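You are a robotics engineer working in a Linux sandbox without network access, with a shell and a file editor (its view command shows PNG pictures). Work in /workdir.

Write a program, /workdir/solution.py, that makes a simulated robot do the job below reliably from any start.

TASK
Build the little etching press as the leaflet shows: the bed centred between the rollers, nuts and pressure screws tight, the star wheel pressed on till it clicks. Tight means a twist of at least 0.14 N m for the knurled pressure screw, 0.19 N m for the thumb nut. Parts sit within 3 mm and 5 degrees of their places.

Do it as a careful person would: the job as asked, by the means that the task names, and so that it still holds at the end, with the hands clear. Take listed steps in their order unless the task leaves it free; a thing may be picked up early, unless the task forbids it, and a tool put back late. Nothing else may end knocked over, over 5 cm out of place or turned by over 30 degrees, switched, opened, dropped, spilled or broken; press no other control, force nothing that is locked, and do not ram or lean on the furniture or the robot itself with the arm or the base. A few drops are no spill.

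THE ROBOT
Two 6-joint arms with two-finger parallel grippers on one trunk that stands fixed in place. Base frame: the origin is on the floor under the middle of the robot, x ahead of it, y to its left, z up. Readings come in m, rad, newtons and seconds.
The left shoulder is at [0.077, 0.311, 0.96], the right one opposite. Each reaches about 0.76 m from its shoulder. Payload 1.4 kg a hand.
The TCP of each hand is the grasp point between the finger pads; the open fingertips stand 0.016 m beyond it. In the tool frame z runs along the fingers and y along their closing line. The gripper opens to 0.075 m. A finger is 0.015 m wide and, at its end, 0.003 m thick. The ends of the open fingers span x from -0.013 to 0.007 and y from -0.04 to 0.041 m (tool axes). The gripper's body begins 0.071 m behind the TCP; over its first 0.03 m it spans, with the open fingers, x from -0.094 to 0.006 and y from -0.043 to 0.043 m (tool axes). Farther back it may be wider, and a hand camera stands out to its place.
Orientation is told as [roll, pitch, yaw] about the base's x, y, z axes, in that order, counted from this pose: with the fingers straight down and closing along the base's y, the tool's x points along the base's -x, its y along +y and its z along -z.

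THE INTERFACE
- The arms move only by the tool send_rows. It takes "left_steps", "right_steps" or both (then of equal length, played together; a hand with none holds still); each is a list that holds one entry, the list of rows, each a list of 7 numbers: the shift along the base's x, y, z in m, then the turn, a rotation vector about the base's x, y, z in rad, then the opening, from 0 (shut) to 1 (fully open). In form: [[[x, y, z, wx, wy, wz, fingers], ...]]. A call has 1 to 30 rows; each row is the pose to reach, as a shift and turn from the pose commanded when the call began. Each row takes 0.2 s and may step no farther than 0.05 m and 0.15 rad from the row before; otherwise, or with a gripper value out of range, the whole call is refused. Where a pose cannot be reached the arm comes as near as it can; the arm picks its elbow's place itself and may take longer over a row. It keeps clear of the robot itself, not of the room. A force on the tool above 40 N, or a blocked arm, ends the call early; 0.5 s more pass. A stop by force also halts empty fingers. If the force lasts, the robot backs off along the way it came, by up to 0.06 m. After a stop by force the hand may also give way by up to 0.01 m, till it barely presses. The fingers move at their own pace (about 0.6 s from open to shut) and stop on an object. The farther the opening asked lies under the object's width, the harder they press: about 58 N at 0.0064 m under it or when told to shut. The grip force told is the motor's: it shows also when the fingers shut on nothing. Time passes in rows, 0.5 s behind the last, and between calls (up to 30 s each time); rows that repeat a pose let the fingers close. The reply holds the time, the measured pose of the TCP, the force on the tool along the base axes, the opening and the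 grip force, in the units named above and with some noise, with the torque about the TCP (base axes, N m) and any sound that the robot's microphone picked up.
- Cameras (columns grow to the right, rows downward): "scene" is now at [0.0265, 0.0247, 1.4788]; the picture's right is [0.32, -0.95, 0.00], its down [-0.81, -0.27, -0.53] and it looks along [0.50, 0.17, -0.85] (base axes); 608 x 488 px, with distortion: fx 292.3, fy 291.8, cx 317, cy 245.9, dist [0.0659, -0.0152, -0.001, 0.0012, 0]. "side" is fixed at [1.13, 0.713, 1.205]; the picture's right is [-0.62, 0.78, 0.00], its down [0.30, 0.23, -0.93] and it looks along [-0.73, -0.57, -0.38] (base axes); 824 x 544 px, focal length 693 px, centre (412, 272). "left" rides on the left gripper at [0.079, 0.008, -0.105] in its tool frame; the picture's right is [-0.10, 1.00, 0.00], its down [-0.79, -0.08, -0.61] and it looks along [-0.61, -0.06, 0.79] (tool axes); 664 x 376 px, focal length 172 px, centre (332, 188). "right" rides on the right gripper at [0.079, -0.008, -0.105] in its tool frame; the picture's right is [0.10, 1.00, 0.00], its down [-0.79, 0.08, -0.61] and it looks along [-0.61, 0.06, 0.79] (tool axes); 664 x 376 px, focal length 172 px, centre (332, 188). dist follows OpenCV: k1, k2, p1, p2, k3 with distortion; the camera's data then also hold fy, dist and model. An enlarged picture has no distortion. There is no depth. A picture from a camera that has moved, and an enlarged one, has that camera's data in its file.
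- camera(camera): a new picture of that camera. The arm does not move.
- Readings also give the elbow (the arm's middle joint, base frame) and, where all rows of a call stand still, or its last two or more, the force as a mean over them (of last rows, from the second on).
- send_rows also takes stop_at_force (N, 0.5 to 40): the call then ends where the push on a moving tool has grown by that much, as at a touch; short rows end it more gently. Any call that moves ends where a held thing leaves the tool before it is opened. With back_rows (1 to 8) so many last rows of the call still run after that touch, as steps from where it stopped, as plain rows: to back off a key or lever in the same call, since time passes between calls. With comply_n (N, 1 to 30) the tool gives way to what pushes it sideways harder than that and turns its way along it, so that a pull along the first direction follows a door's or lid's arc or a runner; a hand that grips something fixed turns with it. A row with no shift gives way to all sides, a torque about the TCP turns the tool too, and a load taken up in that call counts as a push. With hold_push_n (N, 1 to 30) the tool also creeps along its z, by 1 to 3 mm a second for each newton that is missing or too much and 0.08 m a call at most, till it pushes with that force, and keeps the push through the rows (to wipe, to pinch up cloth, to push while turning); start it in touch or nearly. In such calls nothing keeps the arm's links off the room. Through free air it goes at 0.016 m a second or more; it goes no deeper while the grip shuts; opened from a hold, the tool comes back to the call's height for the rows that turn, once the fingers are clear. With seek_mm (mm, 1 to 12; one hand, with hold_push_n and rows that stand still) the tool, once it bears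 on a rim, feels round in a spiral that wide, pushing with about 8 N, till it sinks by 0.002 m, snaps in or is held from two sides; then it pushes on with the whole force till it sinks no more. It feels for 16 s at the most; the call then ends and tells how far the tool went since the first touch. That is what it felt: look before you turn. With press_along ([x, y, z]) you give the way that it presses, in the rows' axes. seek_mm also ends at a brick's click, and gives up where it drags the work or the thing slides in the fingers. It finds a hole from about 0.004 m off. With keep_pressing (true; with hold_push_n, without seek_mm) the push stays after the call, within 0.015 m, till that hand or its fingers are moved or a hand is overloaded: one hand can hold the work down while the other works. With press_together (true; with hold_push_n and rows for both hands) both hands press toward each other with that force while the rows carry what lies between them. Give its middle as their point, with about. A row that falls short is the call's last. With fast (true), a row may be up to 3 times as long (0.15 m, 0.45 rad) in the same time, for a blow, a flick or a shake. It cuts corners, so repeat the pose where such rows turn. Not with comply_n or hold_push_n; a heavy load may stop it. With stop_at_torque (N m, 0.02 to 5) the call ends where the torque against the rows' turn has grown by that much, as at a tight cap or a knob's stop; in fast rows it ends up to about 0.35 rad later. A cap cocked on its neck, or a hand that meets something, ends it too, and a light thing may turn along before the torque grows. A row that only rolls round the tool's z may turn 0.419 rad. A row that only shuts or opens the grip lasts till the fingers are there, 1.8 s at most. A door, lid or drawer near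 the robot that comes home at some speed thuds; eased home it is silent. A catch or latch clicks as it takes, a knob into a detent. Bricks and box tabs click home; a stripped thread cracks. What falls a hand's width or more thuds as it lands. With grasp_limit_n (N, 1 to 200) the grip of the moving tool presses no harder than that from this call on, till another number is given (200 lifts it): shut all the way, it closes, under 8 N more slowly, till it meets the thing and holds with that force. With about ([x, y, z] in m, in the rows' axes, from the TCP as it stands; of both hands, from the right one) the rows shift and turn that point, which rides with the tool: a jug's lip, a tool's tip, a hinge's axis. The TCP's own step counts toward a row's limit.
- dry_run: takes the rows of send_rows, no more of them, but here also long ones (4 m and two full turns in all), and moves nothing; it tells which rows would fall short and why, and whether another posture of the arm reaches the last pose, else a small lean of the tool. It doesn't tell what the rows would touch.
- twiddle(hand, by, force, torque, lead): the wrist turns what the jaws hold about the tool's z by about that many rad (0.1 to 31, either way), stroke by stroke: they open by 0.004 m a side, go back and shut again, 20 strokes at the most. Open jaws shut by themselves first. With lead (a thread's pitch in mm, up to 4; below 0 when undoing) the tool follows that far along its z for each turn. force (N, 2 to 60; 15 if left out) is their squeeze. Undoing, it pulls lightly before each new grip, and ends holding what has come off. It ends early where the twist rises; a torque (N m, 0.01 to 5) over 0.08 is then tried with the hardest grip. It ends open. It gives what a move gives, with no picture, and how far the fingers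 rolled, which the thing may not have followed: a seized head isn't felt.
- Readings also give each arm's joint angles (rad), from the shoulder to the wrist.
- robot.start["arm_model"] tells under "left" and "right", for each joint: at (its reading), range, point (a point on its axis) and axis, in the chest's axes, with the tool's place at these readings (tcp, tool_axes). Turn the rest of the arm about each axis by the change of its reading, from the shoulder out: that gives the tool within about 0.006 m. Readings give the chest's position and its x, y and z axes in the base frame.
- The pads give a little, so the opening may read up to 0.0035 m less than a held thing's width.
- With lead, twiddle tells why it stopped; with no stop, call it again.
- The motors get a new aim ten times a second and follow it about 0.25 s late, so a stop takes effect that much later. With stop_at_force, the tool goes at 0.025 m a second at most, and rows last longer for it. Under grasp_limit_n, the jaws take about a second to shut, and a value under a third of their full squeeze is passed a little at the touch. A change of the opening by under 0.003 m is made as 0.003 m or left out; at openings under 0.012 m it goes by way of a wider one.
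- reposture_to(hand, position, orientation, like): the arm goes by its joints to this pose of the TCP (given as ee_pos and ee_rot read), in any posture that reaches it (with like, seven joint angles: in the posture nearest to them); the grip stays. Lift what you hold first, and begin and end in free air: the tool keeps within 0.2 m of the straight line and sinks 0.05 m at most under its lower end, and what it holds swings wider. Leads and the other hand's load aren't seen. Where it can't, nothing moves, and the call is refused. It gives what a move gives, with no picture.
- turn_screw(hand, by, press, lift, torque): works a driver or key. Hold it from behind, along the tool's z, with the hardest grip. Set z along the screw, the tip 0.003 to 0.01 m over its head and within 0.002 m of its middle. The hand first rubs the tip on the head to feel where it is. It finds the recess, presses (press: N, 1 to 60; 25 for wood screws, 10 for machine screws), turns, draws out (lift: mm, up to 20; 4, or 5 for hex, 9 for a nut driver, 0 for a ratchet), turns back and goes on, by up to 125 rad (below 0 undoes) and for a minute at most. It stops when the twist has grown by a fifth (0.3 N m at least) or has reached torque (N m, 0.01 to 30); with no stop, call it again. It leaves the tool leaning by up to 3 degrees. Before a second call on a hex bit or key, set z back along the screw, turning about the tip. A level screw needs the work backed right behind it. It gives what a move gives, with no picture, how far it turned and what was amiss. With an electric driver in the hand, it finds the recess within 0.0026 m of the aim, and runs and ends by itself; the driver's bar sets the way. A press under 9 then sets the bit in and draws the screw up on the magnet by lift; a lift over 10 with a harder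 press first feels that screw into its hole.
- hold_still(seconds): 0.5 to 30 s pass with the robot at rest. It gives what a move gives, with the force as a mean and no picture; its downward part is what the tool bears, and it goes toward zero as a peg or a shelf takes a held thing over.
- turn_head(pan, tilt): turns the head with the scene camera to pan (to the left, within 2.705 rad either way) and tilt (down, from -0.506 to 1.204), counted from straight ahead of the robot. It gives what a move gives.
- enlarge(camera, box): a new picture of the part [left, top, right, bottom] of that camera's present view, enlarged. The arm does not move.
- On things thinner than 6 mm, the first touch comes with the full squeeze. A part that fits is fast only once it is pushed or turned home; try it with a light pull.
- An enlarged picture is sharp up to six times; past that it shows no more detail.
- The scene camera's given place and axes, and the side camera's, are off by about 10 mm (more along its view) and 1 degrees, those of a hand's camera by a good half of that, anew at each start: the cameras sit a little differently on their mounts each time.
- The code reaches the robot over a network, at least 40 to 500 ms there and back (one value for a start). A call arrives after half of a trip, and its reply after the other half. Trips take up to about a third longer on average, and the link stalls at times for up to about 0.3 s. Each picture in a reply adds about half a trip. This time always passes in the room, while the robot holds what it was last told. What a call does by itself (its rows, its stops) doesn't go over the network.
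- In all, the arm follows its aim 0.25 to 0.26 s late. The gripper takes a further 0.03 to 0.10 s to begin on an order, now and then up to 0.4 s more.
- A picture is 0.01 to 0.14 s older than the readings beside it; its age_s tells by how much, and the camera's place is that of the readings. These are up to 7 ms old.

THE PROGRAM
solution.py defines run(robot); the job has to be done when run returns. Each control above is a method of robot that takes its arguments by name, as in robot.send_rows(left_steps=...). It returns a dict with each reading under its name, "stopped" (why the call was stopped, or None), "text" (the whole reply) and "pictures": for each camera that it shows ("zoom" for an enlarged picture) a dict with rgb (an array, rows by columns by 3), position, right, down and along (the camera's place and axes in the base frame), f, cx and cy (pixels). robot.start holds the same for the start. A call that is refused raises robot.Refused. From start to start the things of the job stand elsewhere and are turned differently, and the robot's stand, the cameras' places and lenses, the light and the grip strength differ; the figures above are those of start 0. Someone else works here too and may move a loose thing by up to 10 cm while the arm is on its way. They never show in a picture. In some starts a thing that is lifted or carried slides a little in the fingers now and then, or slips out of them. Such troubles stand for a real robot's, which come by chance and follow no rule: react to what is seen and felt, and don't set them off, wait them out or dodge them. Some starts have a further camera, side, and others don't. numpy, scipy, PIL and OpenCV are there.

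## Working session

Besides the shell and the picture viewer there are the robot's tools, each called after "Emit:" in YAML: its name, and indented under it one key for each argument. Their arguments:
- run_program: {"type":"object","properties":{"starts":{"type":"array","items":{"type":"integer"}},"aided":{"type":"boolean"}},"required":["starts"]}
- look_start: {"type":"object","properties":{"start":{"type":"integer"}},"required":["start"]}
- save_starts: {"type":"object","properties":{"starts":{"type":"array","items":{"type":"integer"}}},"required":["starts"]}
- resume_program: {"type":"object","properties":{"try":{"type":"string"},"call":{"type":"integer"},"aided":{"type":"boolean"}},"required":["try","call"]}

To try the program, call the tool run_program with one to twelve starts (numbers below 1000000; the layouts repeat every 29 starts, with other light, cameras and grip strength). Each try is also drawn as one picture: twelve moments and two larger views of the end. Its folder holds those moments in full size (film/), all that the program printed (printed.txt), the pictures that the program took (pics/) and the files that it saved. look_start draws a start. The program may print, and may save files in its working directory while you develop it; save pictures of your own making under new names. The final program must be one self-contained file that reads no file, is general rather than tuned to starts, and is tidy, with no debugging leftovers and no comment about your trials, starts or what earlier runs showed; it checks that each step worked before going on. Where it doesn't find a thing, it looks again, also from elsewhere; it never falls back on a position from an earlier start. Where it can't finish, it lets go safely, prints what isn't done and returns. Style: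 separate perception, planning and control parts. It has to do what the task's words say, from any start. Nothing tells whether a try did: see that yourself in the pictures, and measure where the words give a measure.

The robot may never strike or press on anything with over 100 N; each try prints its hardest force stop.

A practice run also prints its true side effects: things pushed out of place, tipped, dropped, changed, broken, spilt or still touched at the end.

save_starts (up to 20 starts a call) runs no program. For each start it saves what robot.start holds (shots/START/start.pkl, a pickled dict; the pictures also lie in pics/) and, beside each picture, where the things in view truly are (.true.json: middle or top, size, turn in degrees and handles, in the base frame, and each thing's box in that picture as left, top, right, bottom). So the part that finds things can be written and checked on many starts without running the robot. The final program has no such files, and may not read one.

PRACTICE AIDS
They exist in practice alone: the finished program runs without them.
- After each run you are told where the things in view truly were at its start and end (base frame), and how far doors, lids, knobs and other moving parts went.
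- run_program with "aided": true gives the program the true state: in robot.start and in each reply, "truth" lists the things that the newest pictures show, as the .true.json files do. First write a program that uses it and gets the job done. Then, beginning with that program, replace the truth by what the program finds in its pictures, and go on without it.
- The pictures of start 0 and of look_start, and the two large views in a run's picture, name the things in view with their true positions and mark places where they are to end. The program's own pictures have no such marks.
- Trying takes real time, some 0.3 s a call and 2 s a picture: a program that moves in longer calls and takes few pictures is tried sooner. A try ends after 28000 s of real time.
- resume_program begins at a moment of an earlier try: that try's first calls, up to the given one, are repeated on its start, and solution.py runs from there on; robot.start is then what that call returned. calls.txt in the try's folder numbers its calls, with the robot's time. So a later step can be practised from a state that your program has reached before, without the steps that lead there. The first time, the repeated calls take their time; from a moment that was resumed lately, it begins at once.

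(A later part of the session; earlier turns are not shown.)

View /workdir/dev/v/a.png

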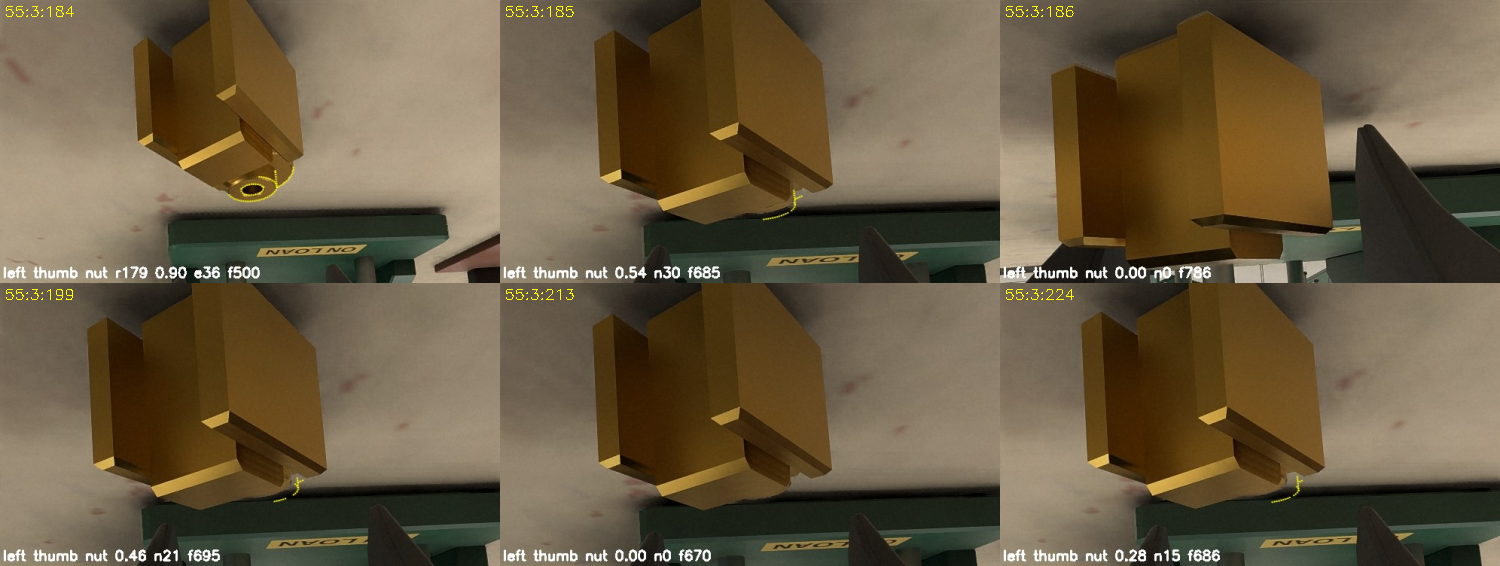

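```bash
cd /workdir; cat src/h_room.py; cat src/o_job.py
```

```text
# ======================================================================================
# Planning: how much room the arm has
# ======================================================================================
def finger_balls():
    """Balls (x, y, z, radius in mm) that fill a finger whose inner face is at y = 0."""
    heights, backs, halves = (-52, -39, -19, 1, 14.4), (-92, -60, -38, -19, -5), (10.5, 8, 4.4, 2.5, 1.6)
    balls = []
    for z in (14.4, 10, 5, -1, -8, -17, -27, -39, -52):
        radius, back = np.interp(z, heights, halves), np.interp(z, heights, backs)
        count = int((7 - back) / max(1.4 * radius, 6.5)) + 1
        balls += [(x, radius + 0.05 * (14 - z), z, radius) for x in np.linspace(back + radius, 7 - radius, count)]
    return np.array(balls) / 1000


FINGER_BALLS = finger_balls()
BODY_BALLS = np.array([(x, y, -77, 11) for x in np.linspace(-81, -6, 6) for y in (-34, 34)]
                      + [(x, y, -70, 5) for x in (-90, 1) for y in np.linspace(-38, 38, 11)]
                      + [(x, y, -77, 11) for x in (-81, -6) for y in (-17, 0, 17)]
                      + [(-44, 0, z, 34) for z in (-100, -135, -170)] + [(-76, 0, -100, 19)]
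                      + [(x, 3, -120, 9) for x in np.linspace(-2, 62, 6)] + [(87, 9, -119, 22)]) / 1000
LINK_BALLS = ((2, np.array([(x, 0, 60, 42) for x in (60, 110, 160, 205, 245)]) / 1000),
              (3, np.array([(0, 0, -37, 42), (50, 0, -74, 36), (75, 0, -74, 36)]) / 1000))
SIGHT_LINE = np.linspace((0.079, 0, -0.105), PINCH, 15)[:10]
STEADY_ELBOW = 1.0


def hand_balls(hand, width):
    one = FINGER_BALLS + [0, width / 2, 0, 0]
    return np.concatenate([one, one * [1, -1, 1, 1], BODY_BALLS * [1, side_of(hand), 1, 1]])


def solid_balls(solids):
    """Balls that roughly fill the solids."""
    balls = []
    for frame, half, grown in solids:
        half = half + [grown, grown, 0]
        radius = max(half.min(), 0.006)
        lines = [np.linspace(-1, 1, int(h / radius) + 1) * (h - radius) if h > radius else [0] for h in half]
        balls += [np.r_[apply(frame, p), radius] for p in itertools.product(*lines)]
    return np.array(balls)


def placed_solids(kind, at):
    return [(at @ frame, half, grown) for frame, half, grown in kind.solids]


def gaps(points, solid):
    frame, half, grown = solid
    over = np.abs((points - frame[:3, 3]) @ frame[:3, :3]) - half
    across = np.hypot(*np.maximum(over[:, :2], 0).T) + np.minimum(over[:, :2].max(1), 0) - grown
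    return np.hypot(np.maximum(across, 0), np.maximum(over[:, 2], 0)) + np.minimum(np.maximum(across, over[:, 2]), 0)


class Room:
    """The table's height and the solids on it."""
    FAR = 0.03

    def __init__(self, table, solids):
        self.table, self.solids = table, solids

    def gap(self, centres, radii):
        """For each set of balls the least gap to a solid, up to FAR."""
        points, radii = centres.reshape(-1, 3), np.broadcast_to(radii, centres.shape[:-1]).ravel()
        least = np.full(len(points), self.FAR)
        columns = np.ascontiguousarray(points.T)
        for solid in self.solids:
            frame, half, grown = solid
            extent = np.abs(frame[:3, :3]) @ (half + [grown, grown, 0]) + self.FAR
            near = np.flatnonzero((np.abs(columns - frame[:3, 3:]) - radii < extent[:, None]).all(0))
            least[near] = np.minimum(least[near], gaps(points[near], solid) - radii[near])
        return least.reshape(centres.shape[:-1]).min(-1)

    def blinds(self, tools):
        """For each tool pose, whether something tall stands between the hand's camera and its fingertips."""
        return self.gap(np.maximum(apply(tools, SIGHT_LINE), [-np.inf, -np.inf, self.table + 0.07]), 0.006) < 0

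    def clearance(self, chain, q, balls):
        """For each posture the gap of the arm, with these balls on its tool, to the solids and to the table."""
        links = chain.links(q)
        groups = [(links[-1], balls)] + [(links[k], some) for k, some in LINK_BALLS]
        centres = np.concatenate([apply(m, some[:, :3]) for m, some in groups], -2)
        radii = np.concatenate([some[:, 3] for _, some in groups])
        return self.gap(centres, radii), (centres[..., 2] - radii).min(-1) - self.table

    def ease(self, chain, tools, width, way, ample=0.005):
        """From 0 (impossible) to 1: how freely the hand gets to each tool pose by the shift way, backwards."""
        flat, balls = tools.reshape(-1, 4, 4), hand_balls(chain.hand, width)
        result = 1.0 * ((flat[:, 2, :3] @ balls[:, :3].T - balls[:, 3]).min(1) + flat[:, 2, 3] > self.table - 0.001)
        for share in np.roll(np.linspace(0, 1, int(norm(way) / 0.008) + 2), 1):
            left = np.flatnonzero(result > 0)
            q = chain.joints(moved(flat[left], way * share))
            reach = np.clip(np.minimum(chain.margin(q) / 0.25, (q[:, 2] - JOINT_LOW[2]) / STEADY_ELBOW), 0, 1) ** 0.5
            if reach.any():
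                beside, under = self.clearance(chain, q[reach > 0], balls)
                reach[reach > 0] = np.minimum(reach[reach > 0], np.clip(beside / ample, 0, 1) * (under > -0.001))
            result[left] = np.minimum(result[left], reach)
        return result.reshape(tools.shape[:-2])

    def route(self, chain, start, goal, balls, climbs=(0,)):
        """Postures from start to goal, over the things on the table, with the climb spread over a share of the way."""
        best = None
        for height, share in itertools.product(self.table + np.array([0, 0.08, 0.14, 0.2, 0.24, 0.28, 0.32]), climbs):
            crest = raised(chain, start + share * (goal - start), height)
            path = densified(chain, [start, crest, raised(chain, goal, height), goal], 0.008)
            gap = np.minimum(*self.clearance(chain, path, balls))
            run = np.arange(len(path)) * 0.008
            wanted = np.minimum(0.022, np.minimum(gap[0] + 0.25 * run, gap[-1] + 0.25 * run[::-1])) - 0.002
            spare = (gap - wanted).min()
            if best is None or spare > best[0] + 0.001:
                best = spare, path
            if spare >= 0:
                break
        return best[1]


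def raised(chain, q, height):
    """The posture with the tool lifted to a height, drawn in and leaning outward as far as that takes."""
    tool = chain.tool(q)
    if tool[2, 3] >= height:
        return q
    outward = rot_z(chain.bearing(tool[:3, 3]))
    lean, back = (a.ravel() for a in np.meshgrid(np.arange(5) * 0.12, np.arange(25) * 0.01))
    places = np.r_[tool[:2, 3], height] - back[:, None] * outward[:, 0]
    postures = chain.joints(pose(outward @ rot_y(-lean) @ outward.T @ tool[:3, :3], places))
    return postures[np.argmin(back + 0.15 * lean + 10 * np.maximum(0.08 - chain.margin(postures), 0))]


def path_lengths(chain, path):
    """The length run up to each posture; a turn of the tool by 3 rad counts as 1 m."""
    tools = chain.tool(path)
    distance, angle = apart(tools[:-1], tools[1:])
    return np.r_[0, np.cumsum(np.maximum(distance, angle / 3) + 1e-9)]


def resampled(path, run, marks):
    return np.stack([np.interp(marks, run, joint) for joint in np.transpose(path)], -1)


def densified(chain, postures, step):
    """Evenly spaced postures on the straight lines, in joint space, through those given."""
    fine = resampled(postures, np.arange(len(postures)), np.linspace(0, len(postures) - 1, 20 * len(postures) - 19))
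    run = path_lengths(chain, fine)
    return resampled(fine, run, np.linspace(0, run[-1], int(run[-1] / step) + 2))
# ======================================================================================
# The job: the leaflet, step by step
# ======================================================================================
TRIES_A_STEP = 8


class Builder:
    """Fills the leaflet's seats in their order, and looks again after whatever goes amiss."""

    def __init__(self, robot):
        self.worker = Worker(robot)
        self.bench = self.worker.bench
        self.done, self.home, self.troubles = [], None, (Mishap, robot.Refused, ValueError)

    def holder(self):
        return next((arm for arm in self.worker.arms.values() if arm.held), None)

    def put_aside(self, arm):
        spot = aside_spot(self.bench, arm.chain, arm.held, inverse(arm.grip), arm.width)
        self.worker.set_down(arm, spot)

    def make_room(self):
        """Brings out the parts that the press will hem in, with the stand slid aside meanwhile if need be."""
        worker, bench = self.worker, self.bench
        for kind in SMALL_PARTS:
            seats, later = SEATS_OF[kind], foreseen(bench, kind, self.home)
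            for thing in bench.loose(kind):
                if hemmed_in(later, worker.chains, thing):
                    log('HEMMED', kind.name, thing.at[:2, 3])
                    slide_stand(worker, roomier_stand(bench, worker.chains, thing))
                    transfer = thing in bench.things and (staging_transfer(bench, worker.chains, seats, [thing], later)
                                                          or righting_transfer(bench, worker.chains, seats, [thing]))
                    if not transfer:
                        raise Mishap(f"no hand gets at the {kind.name}")
                    worker.set_down(worker.take(transfer), transfer.spot)
        if apart(bench.stand, self.home)[0] > 0.03:
            slide_stand(worker, self.home)

    def seek(self, seats):
        """Looks for a lost part: first in the seats that it was meant for, then all over the table."""
        bench, kind = self.bench, seats[0].kind
        for seat in seats + [RIGHT_SCREW] * (seats == [LEFT_SCREW]):
            if kind in bench.lacking() and seat.upright and not bench.occupant(seat):
                self.worker.park_both()
                at = self.worker.look_into(seat)
                if at is not None:
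                    bench.things.append(Thing(kind, at, True) if seat in seats else Thing(kind, bench.stand @ at))
        if kind in bench.lacking():
            self.worker.search()

    def fetch(self, seats):
        """Takes a part for one of the seats in hand, moving it first if need be; returns the arm and the seat."""
        worker, bench, kind = self.worker, self.bench, seats[0].kind
        arm = self.holder()
        if arm:
            relay = [RIGHT_SCREW] * (seats == [LEFT_SCREW] and arm.hand == "right")
            seat = worker.sees_grip(arm) and (easiest_seat(bench, arm, seats) or easiest_seat(bench, arm, relay))
            if seat in seats:
                return arm, seat
            if seat:
                put_on_thread(worker, arm, seat, for_good=False)
            else:
                self.put_aside(arm)
        if not bench.loose(kind):
            raise Mishap(f"no {kind.name} is in sight")
        for _ in range(6):
            transfer = next_transfer(bench, worker.chains, seats) or clearing_transfer(bench, worker.chains, seats)
            if transfer is None:
                self.make_room()
                break
            arm = worker.take(transfer)
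            if transfer.seat in seats:
                return arm, transfer.seat
            if transfer.seat:
                put_on_thread(worker, arm, transfer.seat, for_good=False)
            else:
                worker.set_down(arm, transfer.spot)
        raise Mishap(f"no hand can bring a {kind.name} to its place")

    def advance(self, seats):
        """Fills one of the seats, or finishes the one that was begun."""
        worker, kind = self.worker, seats[0].kind
        self.seek(seats)
        seat = next((seat for seat in seats if self.bench.occupant(seat)), None)
        if seat is None:
            arm, seat = self.fetch(seats)
            fit = put_on_thread if kind in THREADS else press_wheel_on if kind is WHEEL else Worker.set_in
            fit(worker, arm, seat)
        elif kind not in THREADS:
            worker.true_up(None, self.bench.occupant(seat), seat)
        if kind in THREADS:
            Turner(worker, self.bench.occupant(seat), seat).work()
        self.done.append(seat)
        log('DONE', kind.name, seat.at[:2, 3] * 1000)

    def centre_bed(self):
        self.worker.park_both()
        self.worker.true_up(None, self.bench.occupant(BED_SEAT), BED_SEAT)

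    def persist(self, action):
        """Does something, and again after a new look at the bench if it goes amiss."""
        for tried in range(TRIES_A_STEP):
            try:
                if tried:
                    self.worker.recover()
                return action()
            except self.troubles as mishap:
                log('MISHAP', mishap, '' if isinstance(mishap, Mishap) else __import__('traceback').format_exc())
                log(snapshot(self, 'mishap'))
                print(f"trouble: {mishap}")
        raise Mishap("too many tries")

    def open_seats(self, seats):
        return [seat for seat in seats if seat not in self.done]

    def build(self):
        if not self.bench.things:  # resume
            self.worker.prepare()
            log(compare(self.bench))
            self.worker.search()
            self.home = self.bench.stand
            log(snapshot(self, 'room'))
        if not self.done:  # resume
            with contextlib.suppress(Mishap):
                self.persist(self.make_room)
        for seats in LEAFLET:
            if LEFT_SCREW in self.open_seats(seats):
                self.persist(self.centre_bed)
            while self.open_seats(seats):
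                log(snapshot(self, str(len(self.done))))
                self.persist(lambda: self.advance(self.open_seats(seats)))
        self.persist(self.centre_bed)

    def withdraw(self):
        """Leaves the hands empty and clear of the work."""
        if self.holder():
            self.put_aside(self.holder())
        self.worker.park_both()


def run(robot):
    builder = Builder(robot)
    for action in (builder.build, builder.withdraw):
        try:
            action()
        except builder.troubles as mishap:
            print(f"stopped: {mishap}")
    left = [seat.kind.name for seats in LEAFLET for seat in builder.open_seats(seats)]
    print("not done: " + ", ".join(left) if left else "the press is built")
```

```bash
cd /workdir; cat src/i_plans.py
```

```text
# ======================================================================================
# Planning: where to look from, how to hold a part and where to put it down
# ======================================================================================
def tool_axes(yaw, tilt, roll=0.0):
    return rot_z(yaw) @ rot_y(-tilt) @ rot_x(roll) @ FINGERS_DOWN


def parked(chain):
    """A posture beside the work, out of the other arm's way and out of the head's sight."""
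    s = side_of(chain.hand)
    return chain.joints(pose(tool_axes(s * 55 * DEG, 15 * DEG), (0.22, s * 0.52, 1.03)))


def viewpoints(chain, mount, room, target, ranges, lowest):
    """All postures of a coarse grid from which the hand's camera has the target between the open fingers."""
    yaw, tilt, roll, away = (a.ravel() for a in np.meshgrid(np.arange(-80, 81, 16) * DEG, np.arange(0, 71, 10) * DEG,
                                                           np.arange(-30, 31, 15) * DEG, ranges))
    axes = tool_axes(chain.bearing(target) + yaw, tilt, roll)
    places = target - away[:, None] * (axes @ unit([-0.25, 0, 1])) - axes @ mount[:3, 3]
    q = chain.joints(pose(axes, places))
    q = q[(chain.margin(q) > 0.15) & (places[:, 2] > lowest)]
    if not len(q):
        return q
    beside, under = room.clearance(chain, q, hand_balls(chain.hand, FULL_OPENING) + [0, 0, 0, 0.02])
    return q[(beside > 0.025) & (under > 0.03)]


def lookout(bench, chain, mount, target):
    """A posture from which the hand's camera has a steep and free view of a point on the table, or None."""
    q = viewpoints(chain, mount, bench.room(), target, (0.22, 0.28, 0.35), bench.table + 0.08)
    if not len(q):
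        return None
    sights = (chain.tool(q) @ mount)[:, :3, 3] - target
    free = bench.room().gap(target + sights[:, None] * np.linspace(0.1, 0.8, 20)[:, None], 0.0)
    worth = sights[:, 2] / np.linalg.norm(sights, axis=1) + 15 * free
    return q[worth.argmax()] if free[worth.argmax()] > 0 else None


def varied(postures, start, count):
    """Some of the postures that differ most, in an order that makes for short ways from the start."""
    spans = np.linalg.norm(postures[:, None] - postures, axis=2)
    chosen = [int(spans.mean(1).argmin())]
    while len(chosen) < min(count, len(postures)):
        chosen.append(int(spans[chosen].min(0).argmax()))
    tours = ([start] + [postures[k] for k in order] for order in itertools.permutations(chosen))
    return min(tours, key=lambda tour: np.abs(np.diff(tour, axis=0)).max(1).sum())[1:]


class Seat:
    """A part's place in the stand's frame, and the straight way there along the part's own z.

    way: how far out (mm) that way begins, where the part may first touch, and where the fit gets close.
    slack: the shifts (mm) and turns (degrees), in the stand's axes, that may stay when it sets out.
    fall: how far it may be left to slide down by itself where the hand can't follow."""

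    def __init__(self, kind, at, way, slack, fall=0):
        self.kind, self.at, self.slack, self.out = kind, at, slack, at[:3, 2]
        self.upright = self.out[2] > 0.5
        self.hover, self.entry, self.throat, self.fall = np.r_[way, fall] / 1000


ROLLER_SLACK = (0.7, 0.6, 2), (0.8, 20, 0.6)
THREAD_SLACK = (0.4, 0.4, 1.5), (1.2, 1.2, 20)
BED_SEAT = Seat(BED, mm(0, 0, 89.7), (88, 60, 59), ((1, 0.5, 2), (1.5, 0.8, 0.35)))
LEFT_SCREW, RIGHT_SCREW = (Seat(SCREW, mm(0, y, 148.3), (27, 17.7, 17), THREAD_SLACK) for y in (59, -59))
LEAFLET = (
    [Seat(DRIVE_ROLLER, mm(0, 0, 71.7), (97, 86, 77), ROLLER_SLACK, fall=12)],
    [BED_SEAT],
    [Seat(PRESSURE_ROLLER, mm(0, 0, 113.6), (55, 44, 35), ROLLER_SLACK)],
    [Seat(BLOCK, mm(0, y, 119.5), (40, 30.2, 24.5), ((0.6, 0.6, 2), (2, 2, 2))) for y in (59, -59)],
    [Seat(BRIDGE, mm(0, y, 150), (32, 20, 19.3), ((0.45, 0.45, 1.5), (2, 1, 0.5))) for y in (59, -59)],
    [Seat(NUT, mm(44, y, 161.8), (20, 9, 8), THREAD_SLACK) for y in (59, -59)],
    [Seat(NUT, mm(-44, y, 161.8), (20, 9, 8), THREAD_SLACK) for y in (59, -59)],
    [LEFT_SCREW],
    [RIGHT_SCREW],
    [Seat(WHEEL, mm(0, -70, 71.7) @ UPRIGHT, (32, 20.3, 19.5), ((0.5, 1.5, 0.5), (1.5, 20, 1.5)))])
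SEATS_OF = {kind: [seat for seats in LEAFLET for seat in seats if seat.kind is kind] for kind in PARTS}
SMALL_PARTS = BLOCK, BRIDGE, NUT, WHEEL
PICK_HOVER, TURN_HOVER = 0.04, 0.022
RELEASE_SPARE, TURN_SPARE = 0.008, 0.012
FEASIBLE, BLIND_EASE = 0.15, 0.25
RIGHTING_TURN, ODD_RIGHTING_TURNS = 76, {BRIDGE.rests[1]: 52, WHEEL.rests[1]: 115}
BRACE_POINT, FINGERTIP = np.array([0, 0.066, 0.048]), np.array([0.001, 0, 0.0145])


def alike_grasps(part, grasps):
    """Tool poses in the part's frame: a row for each way to hold it, a column for each turn that is alike."""
    return part.alike[None] @ grasps[:, None]


def resting_ease(room, chain, at, grasps, opening):
    """How easily a hand takes a part from a pose on the table, or leaves it there, by each of the grasps."""
    tools = at @ grasps
    eases = room.ease(chain, tools, opening, PICK_HOVER * EZ)
    good = eases > BLIND_EASE
    if good.any():
        eases[good] = np.where(room.blinds(tools[good]), BLIND_EASE + 0.1 * eases[good], eases[good])
    return eases


def picking_ease(room, chain, thing, grasps, opening):
    """The same for a loose part, which may have been measured a little too low."""
    sunk = max(room.table + thing.rest.at[2, 3] - thing.rest.lift - thing.at[2, 3], 0)
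    return resting_ease(room, chain, moved(thing.at, sunk * EZ), grasps, opening)


def seating_ease(bench, chain, seat, grasps):
    out = bench.stand[:3, :3] @ seat.out
    return bench.room().ease(chain, moved(bench.stand @ seat.at, out * seat.fall) @ grasps,
                             seat.kind.width + RELEASE_SPARE, out * (seat.hover - seat.fall))


def easiest_seat(bench, arm, seats):
    """Of the seats the one to which an arm most easily brings what it holds, or None."""
    eases = {seat: seating_ease(bench, arm.chain, seat, seat.kind.alike @ inverse(arm.grip)).max()
             for seat in seats if seat.kind is arm.held.kind}
    return max((seat for seat in eases if eases[seat] > FEASIBLE), key=eases.get, default=None)


def seating_turn(bench, chain, seat, grip):
    """Of the turns in which a held part may sit the easiest, or None; for a thread, with room to turn it on."""
    kind, grasps = seat.kind, seat.kind.alike @ inverse(grip)
    reach = np.clip(chain.margin(chain.joints(bench.stand @ seat.at @ grasps)), 0, 0.2)
    eases = seating_ease(bench, chain, seat, grasps)
    eases += 0.1 * reach * (eases > 0)
    if kind in (NUT, SCREW):
        eases = eases * (1 + np.min([np.roll(eases, k) for k in range(1, 5)], 0))
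    log('bring ease', float(eases.max()))
    return kind.alike[middling(eases)] if eases.any() else None


def merits(grasps):
    """Of two ways to hold a part, that near its middle and with the more upright fingers is the better."""
    off = np.linalg.norm(apply(grasps, PINCH[None])[:, 0, :2], axis=1)
    return 1 - 6 * (off - off.min()) - 0.3 * np.abs(np.arccos(-grasps[:, 2, 2]) - 15 * DEG)


def jointly(*eases):
    least = np.min(eases, 0)
    return (least > FEASIBLE) * (least + 0.2 * np.mean(eases, 0))


def middling(eases):
    """The index of the best of a ring of values; of equal ones, that with the best neighbours."""
    around = sum(np.roll(eases, k) / (1 + abs(k)) for k in range(-4, 5))
    return int((eases + 0.02 * around).argmax())


class Transfer:
    """One hand takes a thing by a grasp, and brings it to a seat or else to a spot on the table.

    opening: that of the fingers, for a grasp that is only a makeshift."""

    def __init__(self, worth, hand, thing, grasp, seat=None, spot=None, opening=None):
        self.worth, self.hand, self.thing, self.grasp, self.seat, self.spot = worth, hand, thing, grasp, seat, spot
        self.makeshift, self.opening = opening is not None, opening or thing.kind.opening


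def best_of(transfers):
    return max((t for t in transfers if t.worth > 0), key=lambda t: t.worth, default=None)


def direct_transfer(bench, chains, seats):
    """The easiest way to fill one of the seats without putting the part down between, or None."""
    kind, options = seats[0].kind, []
    grasps = alike_grasps(kind, kind.grasps)
    for hand, chain in chains.items():
        puts = [seating_ease(bench, chain, seat, grasps).max(1) for seat in seats]
        for thing in bench.loose(kind) if np.max(puts) > FEASIBLE else ():
            take = picking_ease(bench.room(), chain, thing, grasps, kind.opening)
            for seat, put in zip(seats, puts):
                worth = jointly(take.max(1), put) * merits(kind.grasps)
                k = worth.argmax()
                options.append(Transfer(worth[k], hand, thing, grasps[k, middling(take[k])], seat))
    return best_of(options)


def regrasp(bench, chains, thing, at):
    """The easiest way to take hold of a fitted part that is at a pose, or None."""
    kind, options = thing.kind, []
    grasps = alike_grasps(kind, kind.grasps)
    for hand, chain in chains.items():
        take = resting_ease(bench.room([thing]), chain, at, grasps, kind.opening)
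        worth = jointly(take.max(1)) * merits(kind.grasps)
        k = worth.argmax()
        options.append(Transfer(worth[k], hand, thing, grasps[k, middling(take[k])]))
    return best_of(options)


def free_spots(bench, thing, rest, count=24, inset=0.01):
    """Poses, well spread over the ground that the kit covers, in which the thing would rest clear of all else."""
    kind, room = thing.kind, bench.room([thing])
    grid = np.array([(x, y, bench.table) for x in np.arange(0.2, 0.66, 0.02) for y in np.arange(-0.4, 0.6, 0.02)])
    grid = grid[(bench.depths(grid) > inset) & (room.gap(grid[:, None], min(kind.radius, 0.035)) > 0.025)]
    chosen = [int(np.linalg.norm(grid - [0.36, bench.stand[1, 3], bench.table], axis=1).argmin())] if len(grid) else []
    while 0 < len(chosen) < min(count, len(grid)):
        chosen.append(int(np.linalg.norm(grid[:, None] - grid[chosen], axis=2).min(1).argmax()))
    balls, yaws = solid_balls(kind.solids), np.arange(0, rest.yaws.max() + 0.01, 30 * DEG)
    spots = [spot for place in grid[chosen] for spot in rest.poses(place, yaws)]
    return [spot for spot in spots if room.gap(apply(spot, balls[:, :3]), balls[:, 3]) > 0.015]


def aside_spot(bench, chain, thing, grasp, width):
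    """The spot at which a hand most easily leaves what it holds; for want of a better, where that came from."""
    spots, room = [thing.at] + free_spots(bench, thing, thing.kind.on_table), bench.room()
    eases = [resting_ease(room, chain, spot, thing.alike @ grasp, width + RELEASE_SPARE).max() for spot in spots]
    eases[0] *= 0.01 if thing.kind is SCREW else 1
    return spots[int(np.argmax(eases))]


def leaving_pose(room, chain, spot, grasps, width):
    """The tool pose that leaves a part at a spot or, if the hand can't get so low, a little above it; or None."""
    for at in moved(spot, np.array([0, 0.002, 0.005, 0.01, 0.02])[:, None] * EZ):
        eases = resting_ease(room, chain, at, grasps, width + RELEASE_SPARE)
        if eases.any():
            return at @ grasps[middling(eases)]
    return None


def best_few(worths, count=10):
    order = np.argsort(-worths)
    good = order[worths[order] > 0]
    return good[::max(1, len(good) // count)] if len(good) > 3 * count else good[:count]


def holds(thing):
    """The ways to take a part from the table, the proper one first: the grasps and, for a makeshift, the opening."""
    return [(thing.kind.grasps, None)] + (FALLEN_GRASPS if thing.fallen else MAKESHIFT_GRASPS).get(thing.kind, [])


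def promise(room, sequels, spot, opening):
    """How well a part can be taken on from a spot. sequels: by chain, the grasps that lead on and their eases."""
    return max(((jointly(resting_ease(room, chain, spot, grasps, opening).max(1), eases) * merits(grasps[:, 0])).max()
                for chain, (grasps, eases) in sequels.items() if len(eases)), default=0)


def shifting_transfer(bench, chains, spots, prospect):
    """The best way to bring one of some parts to one of its spots, which a function rates; or None."""
    options = []
    ways = sorted(((*way, thing) for thing in spots for way in holds(thing)), key=lambda way: way[1] is not None)
    for (singles, wide, thing), chain in itertools.product(ways, chains.values()):
        if wide and best_of(options) and best_of(options).worth > 0.5:
            break
        room, grasps, opening = bench.room([thing]), alike_grasps(thing, singles), wide or thing.kind.opening
        take = picking_ease(room, chain, thing, grasps, opening)
        rows = best_few(jointly(take.max(1)) * merits(singles))
        for spot in spots[thing] if len(rows) else ():
            leave = resting_ease(room, chain, spot, grasps[rows], opening).max(1)
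            worth = jointly(take[rows].max(1), leave) * merits(singles)[rows] * (0.6 if wide else 1)
            if worth.max() > 0:
                k = rows[worth.argmax()]
                worth = worth.max() * prospect(thing, spot) * (1 - 0.3 * apart(spot, thing.at)[0])
                options.append(Transfer(worth, chain.hand, thing, grasps[k, middling(take[k])], None, spot, wide))
    return best_of(options)


def staging_transfer(bench, chains, seats, things=None, later=None):
    """A way to move a part to where, on the bench as it is later, some hand can take it for a seat; or None."""
    kind, later, sequels = seats[0].kind, later or bench, {}
    grasps = alike_grasps(kind, kind.grasps)
    for chain in chains.values():
        put = np.max([seating_ease(later, chain, seat, grasps).max(1) for seat in seats], 0)
        rows = best_few(jointly(put) * merits(kind.grasps))
        sequels[chain] = grasps[rows], put[rows]
    spots = {thing: free_spots(bench, thing, kind.on_table) for thing in things or bench.loose(kind)}
    return shifting_transfer(bench, chains, spots,
                             lambda thing, spot: promise(later.room([thing]), sequels, spot, kind.opening))


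def turning_transfer(bench, chains, thing, lift):
    """A way to turn a fallen part till it tips the right way and let it go lift (mm) above the table or, failing that,
    to lay it where a hand can do so; or None."""
    kind, room, (singles, opening) = thing.kind, bench.room([thing]), FALLEN_GRASPS[thing.kind][0]
    angle = max(norm(thing.rest.turn) / DEG - ODD_RIGHTING_TURNS.get(thing.rest, RIGHTING_TURN), 0)
    landing = Rest(kind.mesh, kind.spot, angle * unit(thing.rest.turn), range(360), lift)
    grasps, spots = alike_grasps(thing, singles), free_spots(bench, thing, landing, 12, 0.04)
    grasps = grasps[np.all([(grasps[..., :3, 2] @ rest.axes[2]).min(1) < 0 for rest in (thing.rest, landing)], 0)]
    options, sequels = [], {}
    for chain in chains.values() if spots and len(grasps) else ():
        leaves = np.array([resting_ease(room, chain, spot, grasps, opening).max(1) for spot in spots])
        take, leave = picking_ease(room, chain, thing, grasps, opening), leaves.max(0)
        worth = jointly(take.max(1), leave)
        k = worth.argmax()
        spot = spots[int(np.argmax(leaves[:, k] - 0.5 * apart(np.array(spots), thing.at)[0]))]
        options.append(Transfer(worth[k], chain.hand, thing, grasps[k, middling(take[k])], None, spot, opening))
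        sequels[chain] = grasps[leave > FEASIBLE], leave[leave > FEASIBLE]
    log('righting', angle, lift, 'now' if best_of(options) else 'later')
    return best_of(options) or shifting_transfer(bench, chains, {thing: free_spots(bench, thing, thing.rest, 12, 0.04)},
                                                 lambda _, spot: promise(room, sequels, spot, opening))


def righting_transfer(bench, chains, seats, things=None):
    """The next move toward standing a fallen part up again, or None."""
    fallen = [thing for thing in things or bench.loose(seats[0].kind) if thing.fallen]
    plans = (turning_transfer(bench, chains, thing, lift) for lift in (0, 12, 24) for thing in fallen)
    return next(filter(None, plans), None)


def foreseen(bench, kind, stand):
    """The bench as it will be, with the stand at a pose, when it is a kind's turn."""
    earlier = PARTS[:PARTS.index(kind)]
    fitted = [Thing(other, seat.at, True) for other in earlier for seat in SEATS_OF[other]]
    return Sketch(bench, stand, [t for t in bench.things if t.kind not in earlier] + fitted)


def taking_ease(room, chains, thing):
    return max(picking_ease(room, chain, thing, alike_grasps(thing, singles), wide or thing.kind.opening).max()
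               for chain in chains.values() for singles, wide in holds(thing))


def hemmed_in(bench, chains, thing):
    """Whether it is the press that keeps the hands from a loose part."""
    free = taking_ease(bench.room([thing, STAND] + bench.fitted()), chains, thing)
    return taking_ease(bench.room([thing]), chains, thing) < min(0.7 * free, 0.35)


def roomier_stand(bench, chains, thing):
    """The nearest pose to either side in which the stand lets a hand at a loose part."""
    balls, others = solid_balls(STAND.solids), bench.room([STAND] + bench.fitted())
    stands = [bench.stand @ shift(y=y / 100) for y in range(-10, 11) if abs(y) > 1]
    stands = [bench.stand] + [at for at in stands if others.gap(apply(at, balls[:, :3]), balls[:, 3]) > 0.003]
    eases = [taking_ease(Sketch(bench, at, bench.things).room([thing]), chains, thing) for at in stands]
    return stands[int(np.argmax(np.minimum(eases, 0.45) - apart(np.array(stands), bench.stand)[0]))]


def relay_transfer(bench, chains, seats):
    """For the left screw, which only the left hand can reach: the right hand stands it in the right bridge."""
    return direct_transfer(bench, chains, [RIGHT_SCREW]) if seats == [LEFT_SCREW] else None


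def next_transfer(bench, chains, seats):
    """The plainest way to get a part for one of the seats on its way, or None."""
    plans = direct_transfer, relay_transfer, staging_transfer, righting_transfer
    return next(filter(None, (plan(bench, chains, seats) for plan in plans)), None)


def clearing_transfer(bench, chains, seats):
    """A way to move another small part that keeps the hands from the one that is wanted, or None."""
    wanted = bench.loose(seats[0].kind)
    others = [other for kind in SMALL_PARTS for other in bench.loose(kind) if other not in wanted]
    others.sort(key=lambda other: min(apart(other.at, thing.at)[0] for thing in wanted) - other.kind.radius)
    if not next_transfer(Sketch(bench, bench.stand, [t for t in bench.things if t not in others[:2]]), chains, seats):
        return None
    kind = others[0].kind
    return staging_transfer(bench, chains, SEATS_OF[kind], others[:1], foreseen(bench, kind, bench.stand))


def heading(tool):
    """The direction, seen from above, in which the fingers of a leaning hand point."""
    return math.atan2(-tool[0, 1], tool[1, 1])


class Stroke:
    """The swing of a hand about an upright thread: a grasp, and the headings from which and to which it goes."""
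    STEP = 5 * DEG

    def __init__(self, bench, chain, thing, at, drop, grasps):
        self.hand, self.worth = chain.hand, 0.0
        yaws = chain.bearing(at[:3, 3]) + np.arange(-22, 23) * self.STEP
        tools = pose(rot_z(yaws), at[:3, 3] - drop * EZ)[None] @ grasps[:, None]
        eases = bench.room([thing]).ease(chain, tools, thing.kind.width + TURN_SPARE, drop * EZ, 0.0025)
        hovers = chain.margin(chain.joints(moved(tools, (drop + TURN_HOVER) * EZ))) > 0.1
        for grasp, ease, hover in zip(grasps, eases, hovers):
            for least in (0.8, 0.65, 0.5, 0.35, 0.2):
                edges = np.flatnonzero(np.diff(np.r_[0, ease > least, 0]))
                for first, after in edges.reshape(-1, 2):
                    worth = (after - 1 - first) * self.STEP * least * hover[(first + after - 1) // 2]
                    if worth > self.worth:
                        self.worth, self.grasp, self.begin, self.end = worth, grasp, yaws[after - 1], yaws[first]

    def tools(self, at, yaws, deeper=0.0):
        return pose(rot_z(yaws), at[:3, 3]) @ shift(deeper) @ self.grasp


def swing(begin, end, step):
    """Angles from begin to end, no more than step apart, easing in and out."""
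    count = int(abs(end - begin) / step) + 2
    speeds = np.minimum(np.minimum(np.arange(1, count + 1), np.arange(count, 0, -1)) / 2, 1)
    return begin + (end - begin) * np.cumsum(speeds) / speeds.sum()


def brace(bench, chain):
    """The tool pose in which the shut fingers best bear against the hand's own side of the stand, or None."""
    yaw, tilt, spin = (a.ravel() * DEG for a in np.meshgrid(np.arange(-90, 1, 10), np.arange(20, 81, 10),
                                                            np.arange(-90, 91, 30)))
    side = side_of(chain.hand)
    axes, out = tool_axes(side * yaw, tilt) @ rot_z(spin), side * bench.stand[:3, 1]
    tools = bench.stand @ pose(axes, BRACE_POINT * [1, side, 1] - axes @ FINGERTIP)
    worth = bench.room().ease(chain, moved(tools, 0.009 * out), 0.0, 0.03 * out) * (0.2 - tools[:, :3, 2] @ out)
    return tools[worth.argmax()] if worth.max() > 0.03 else None
```

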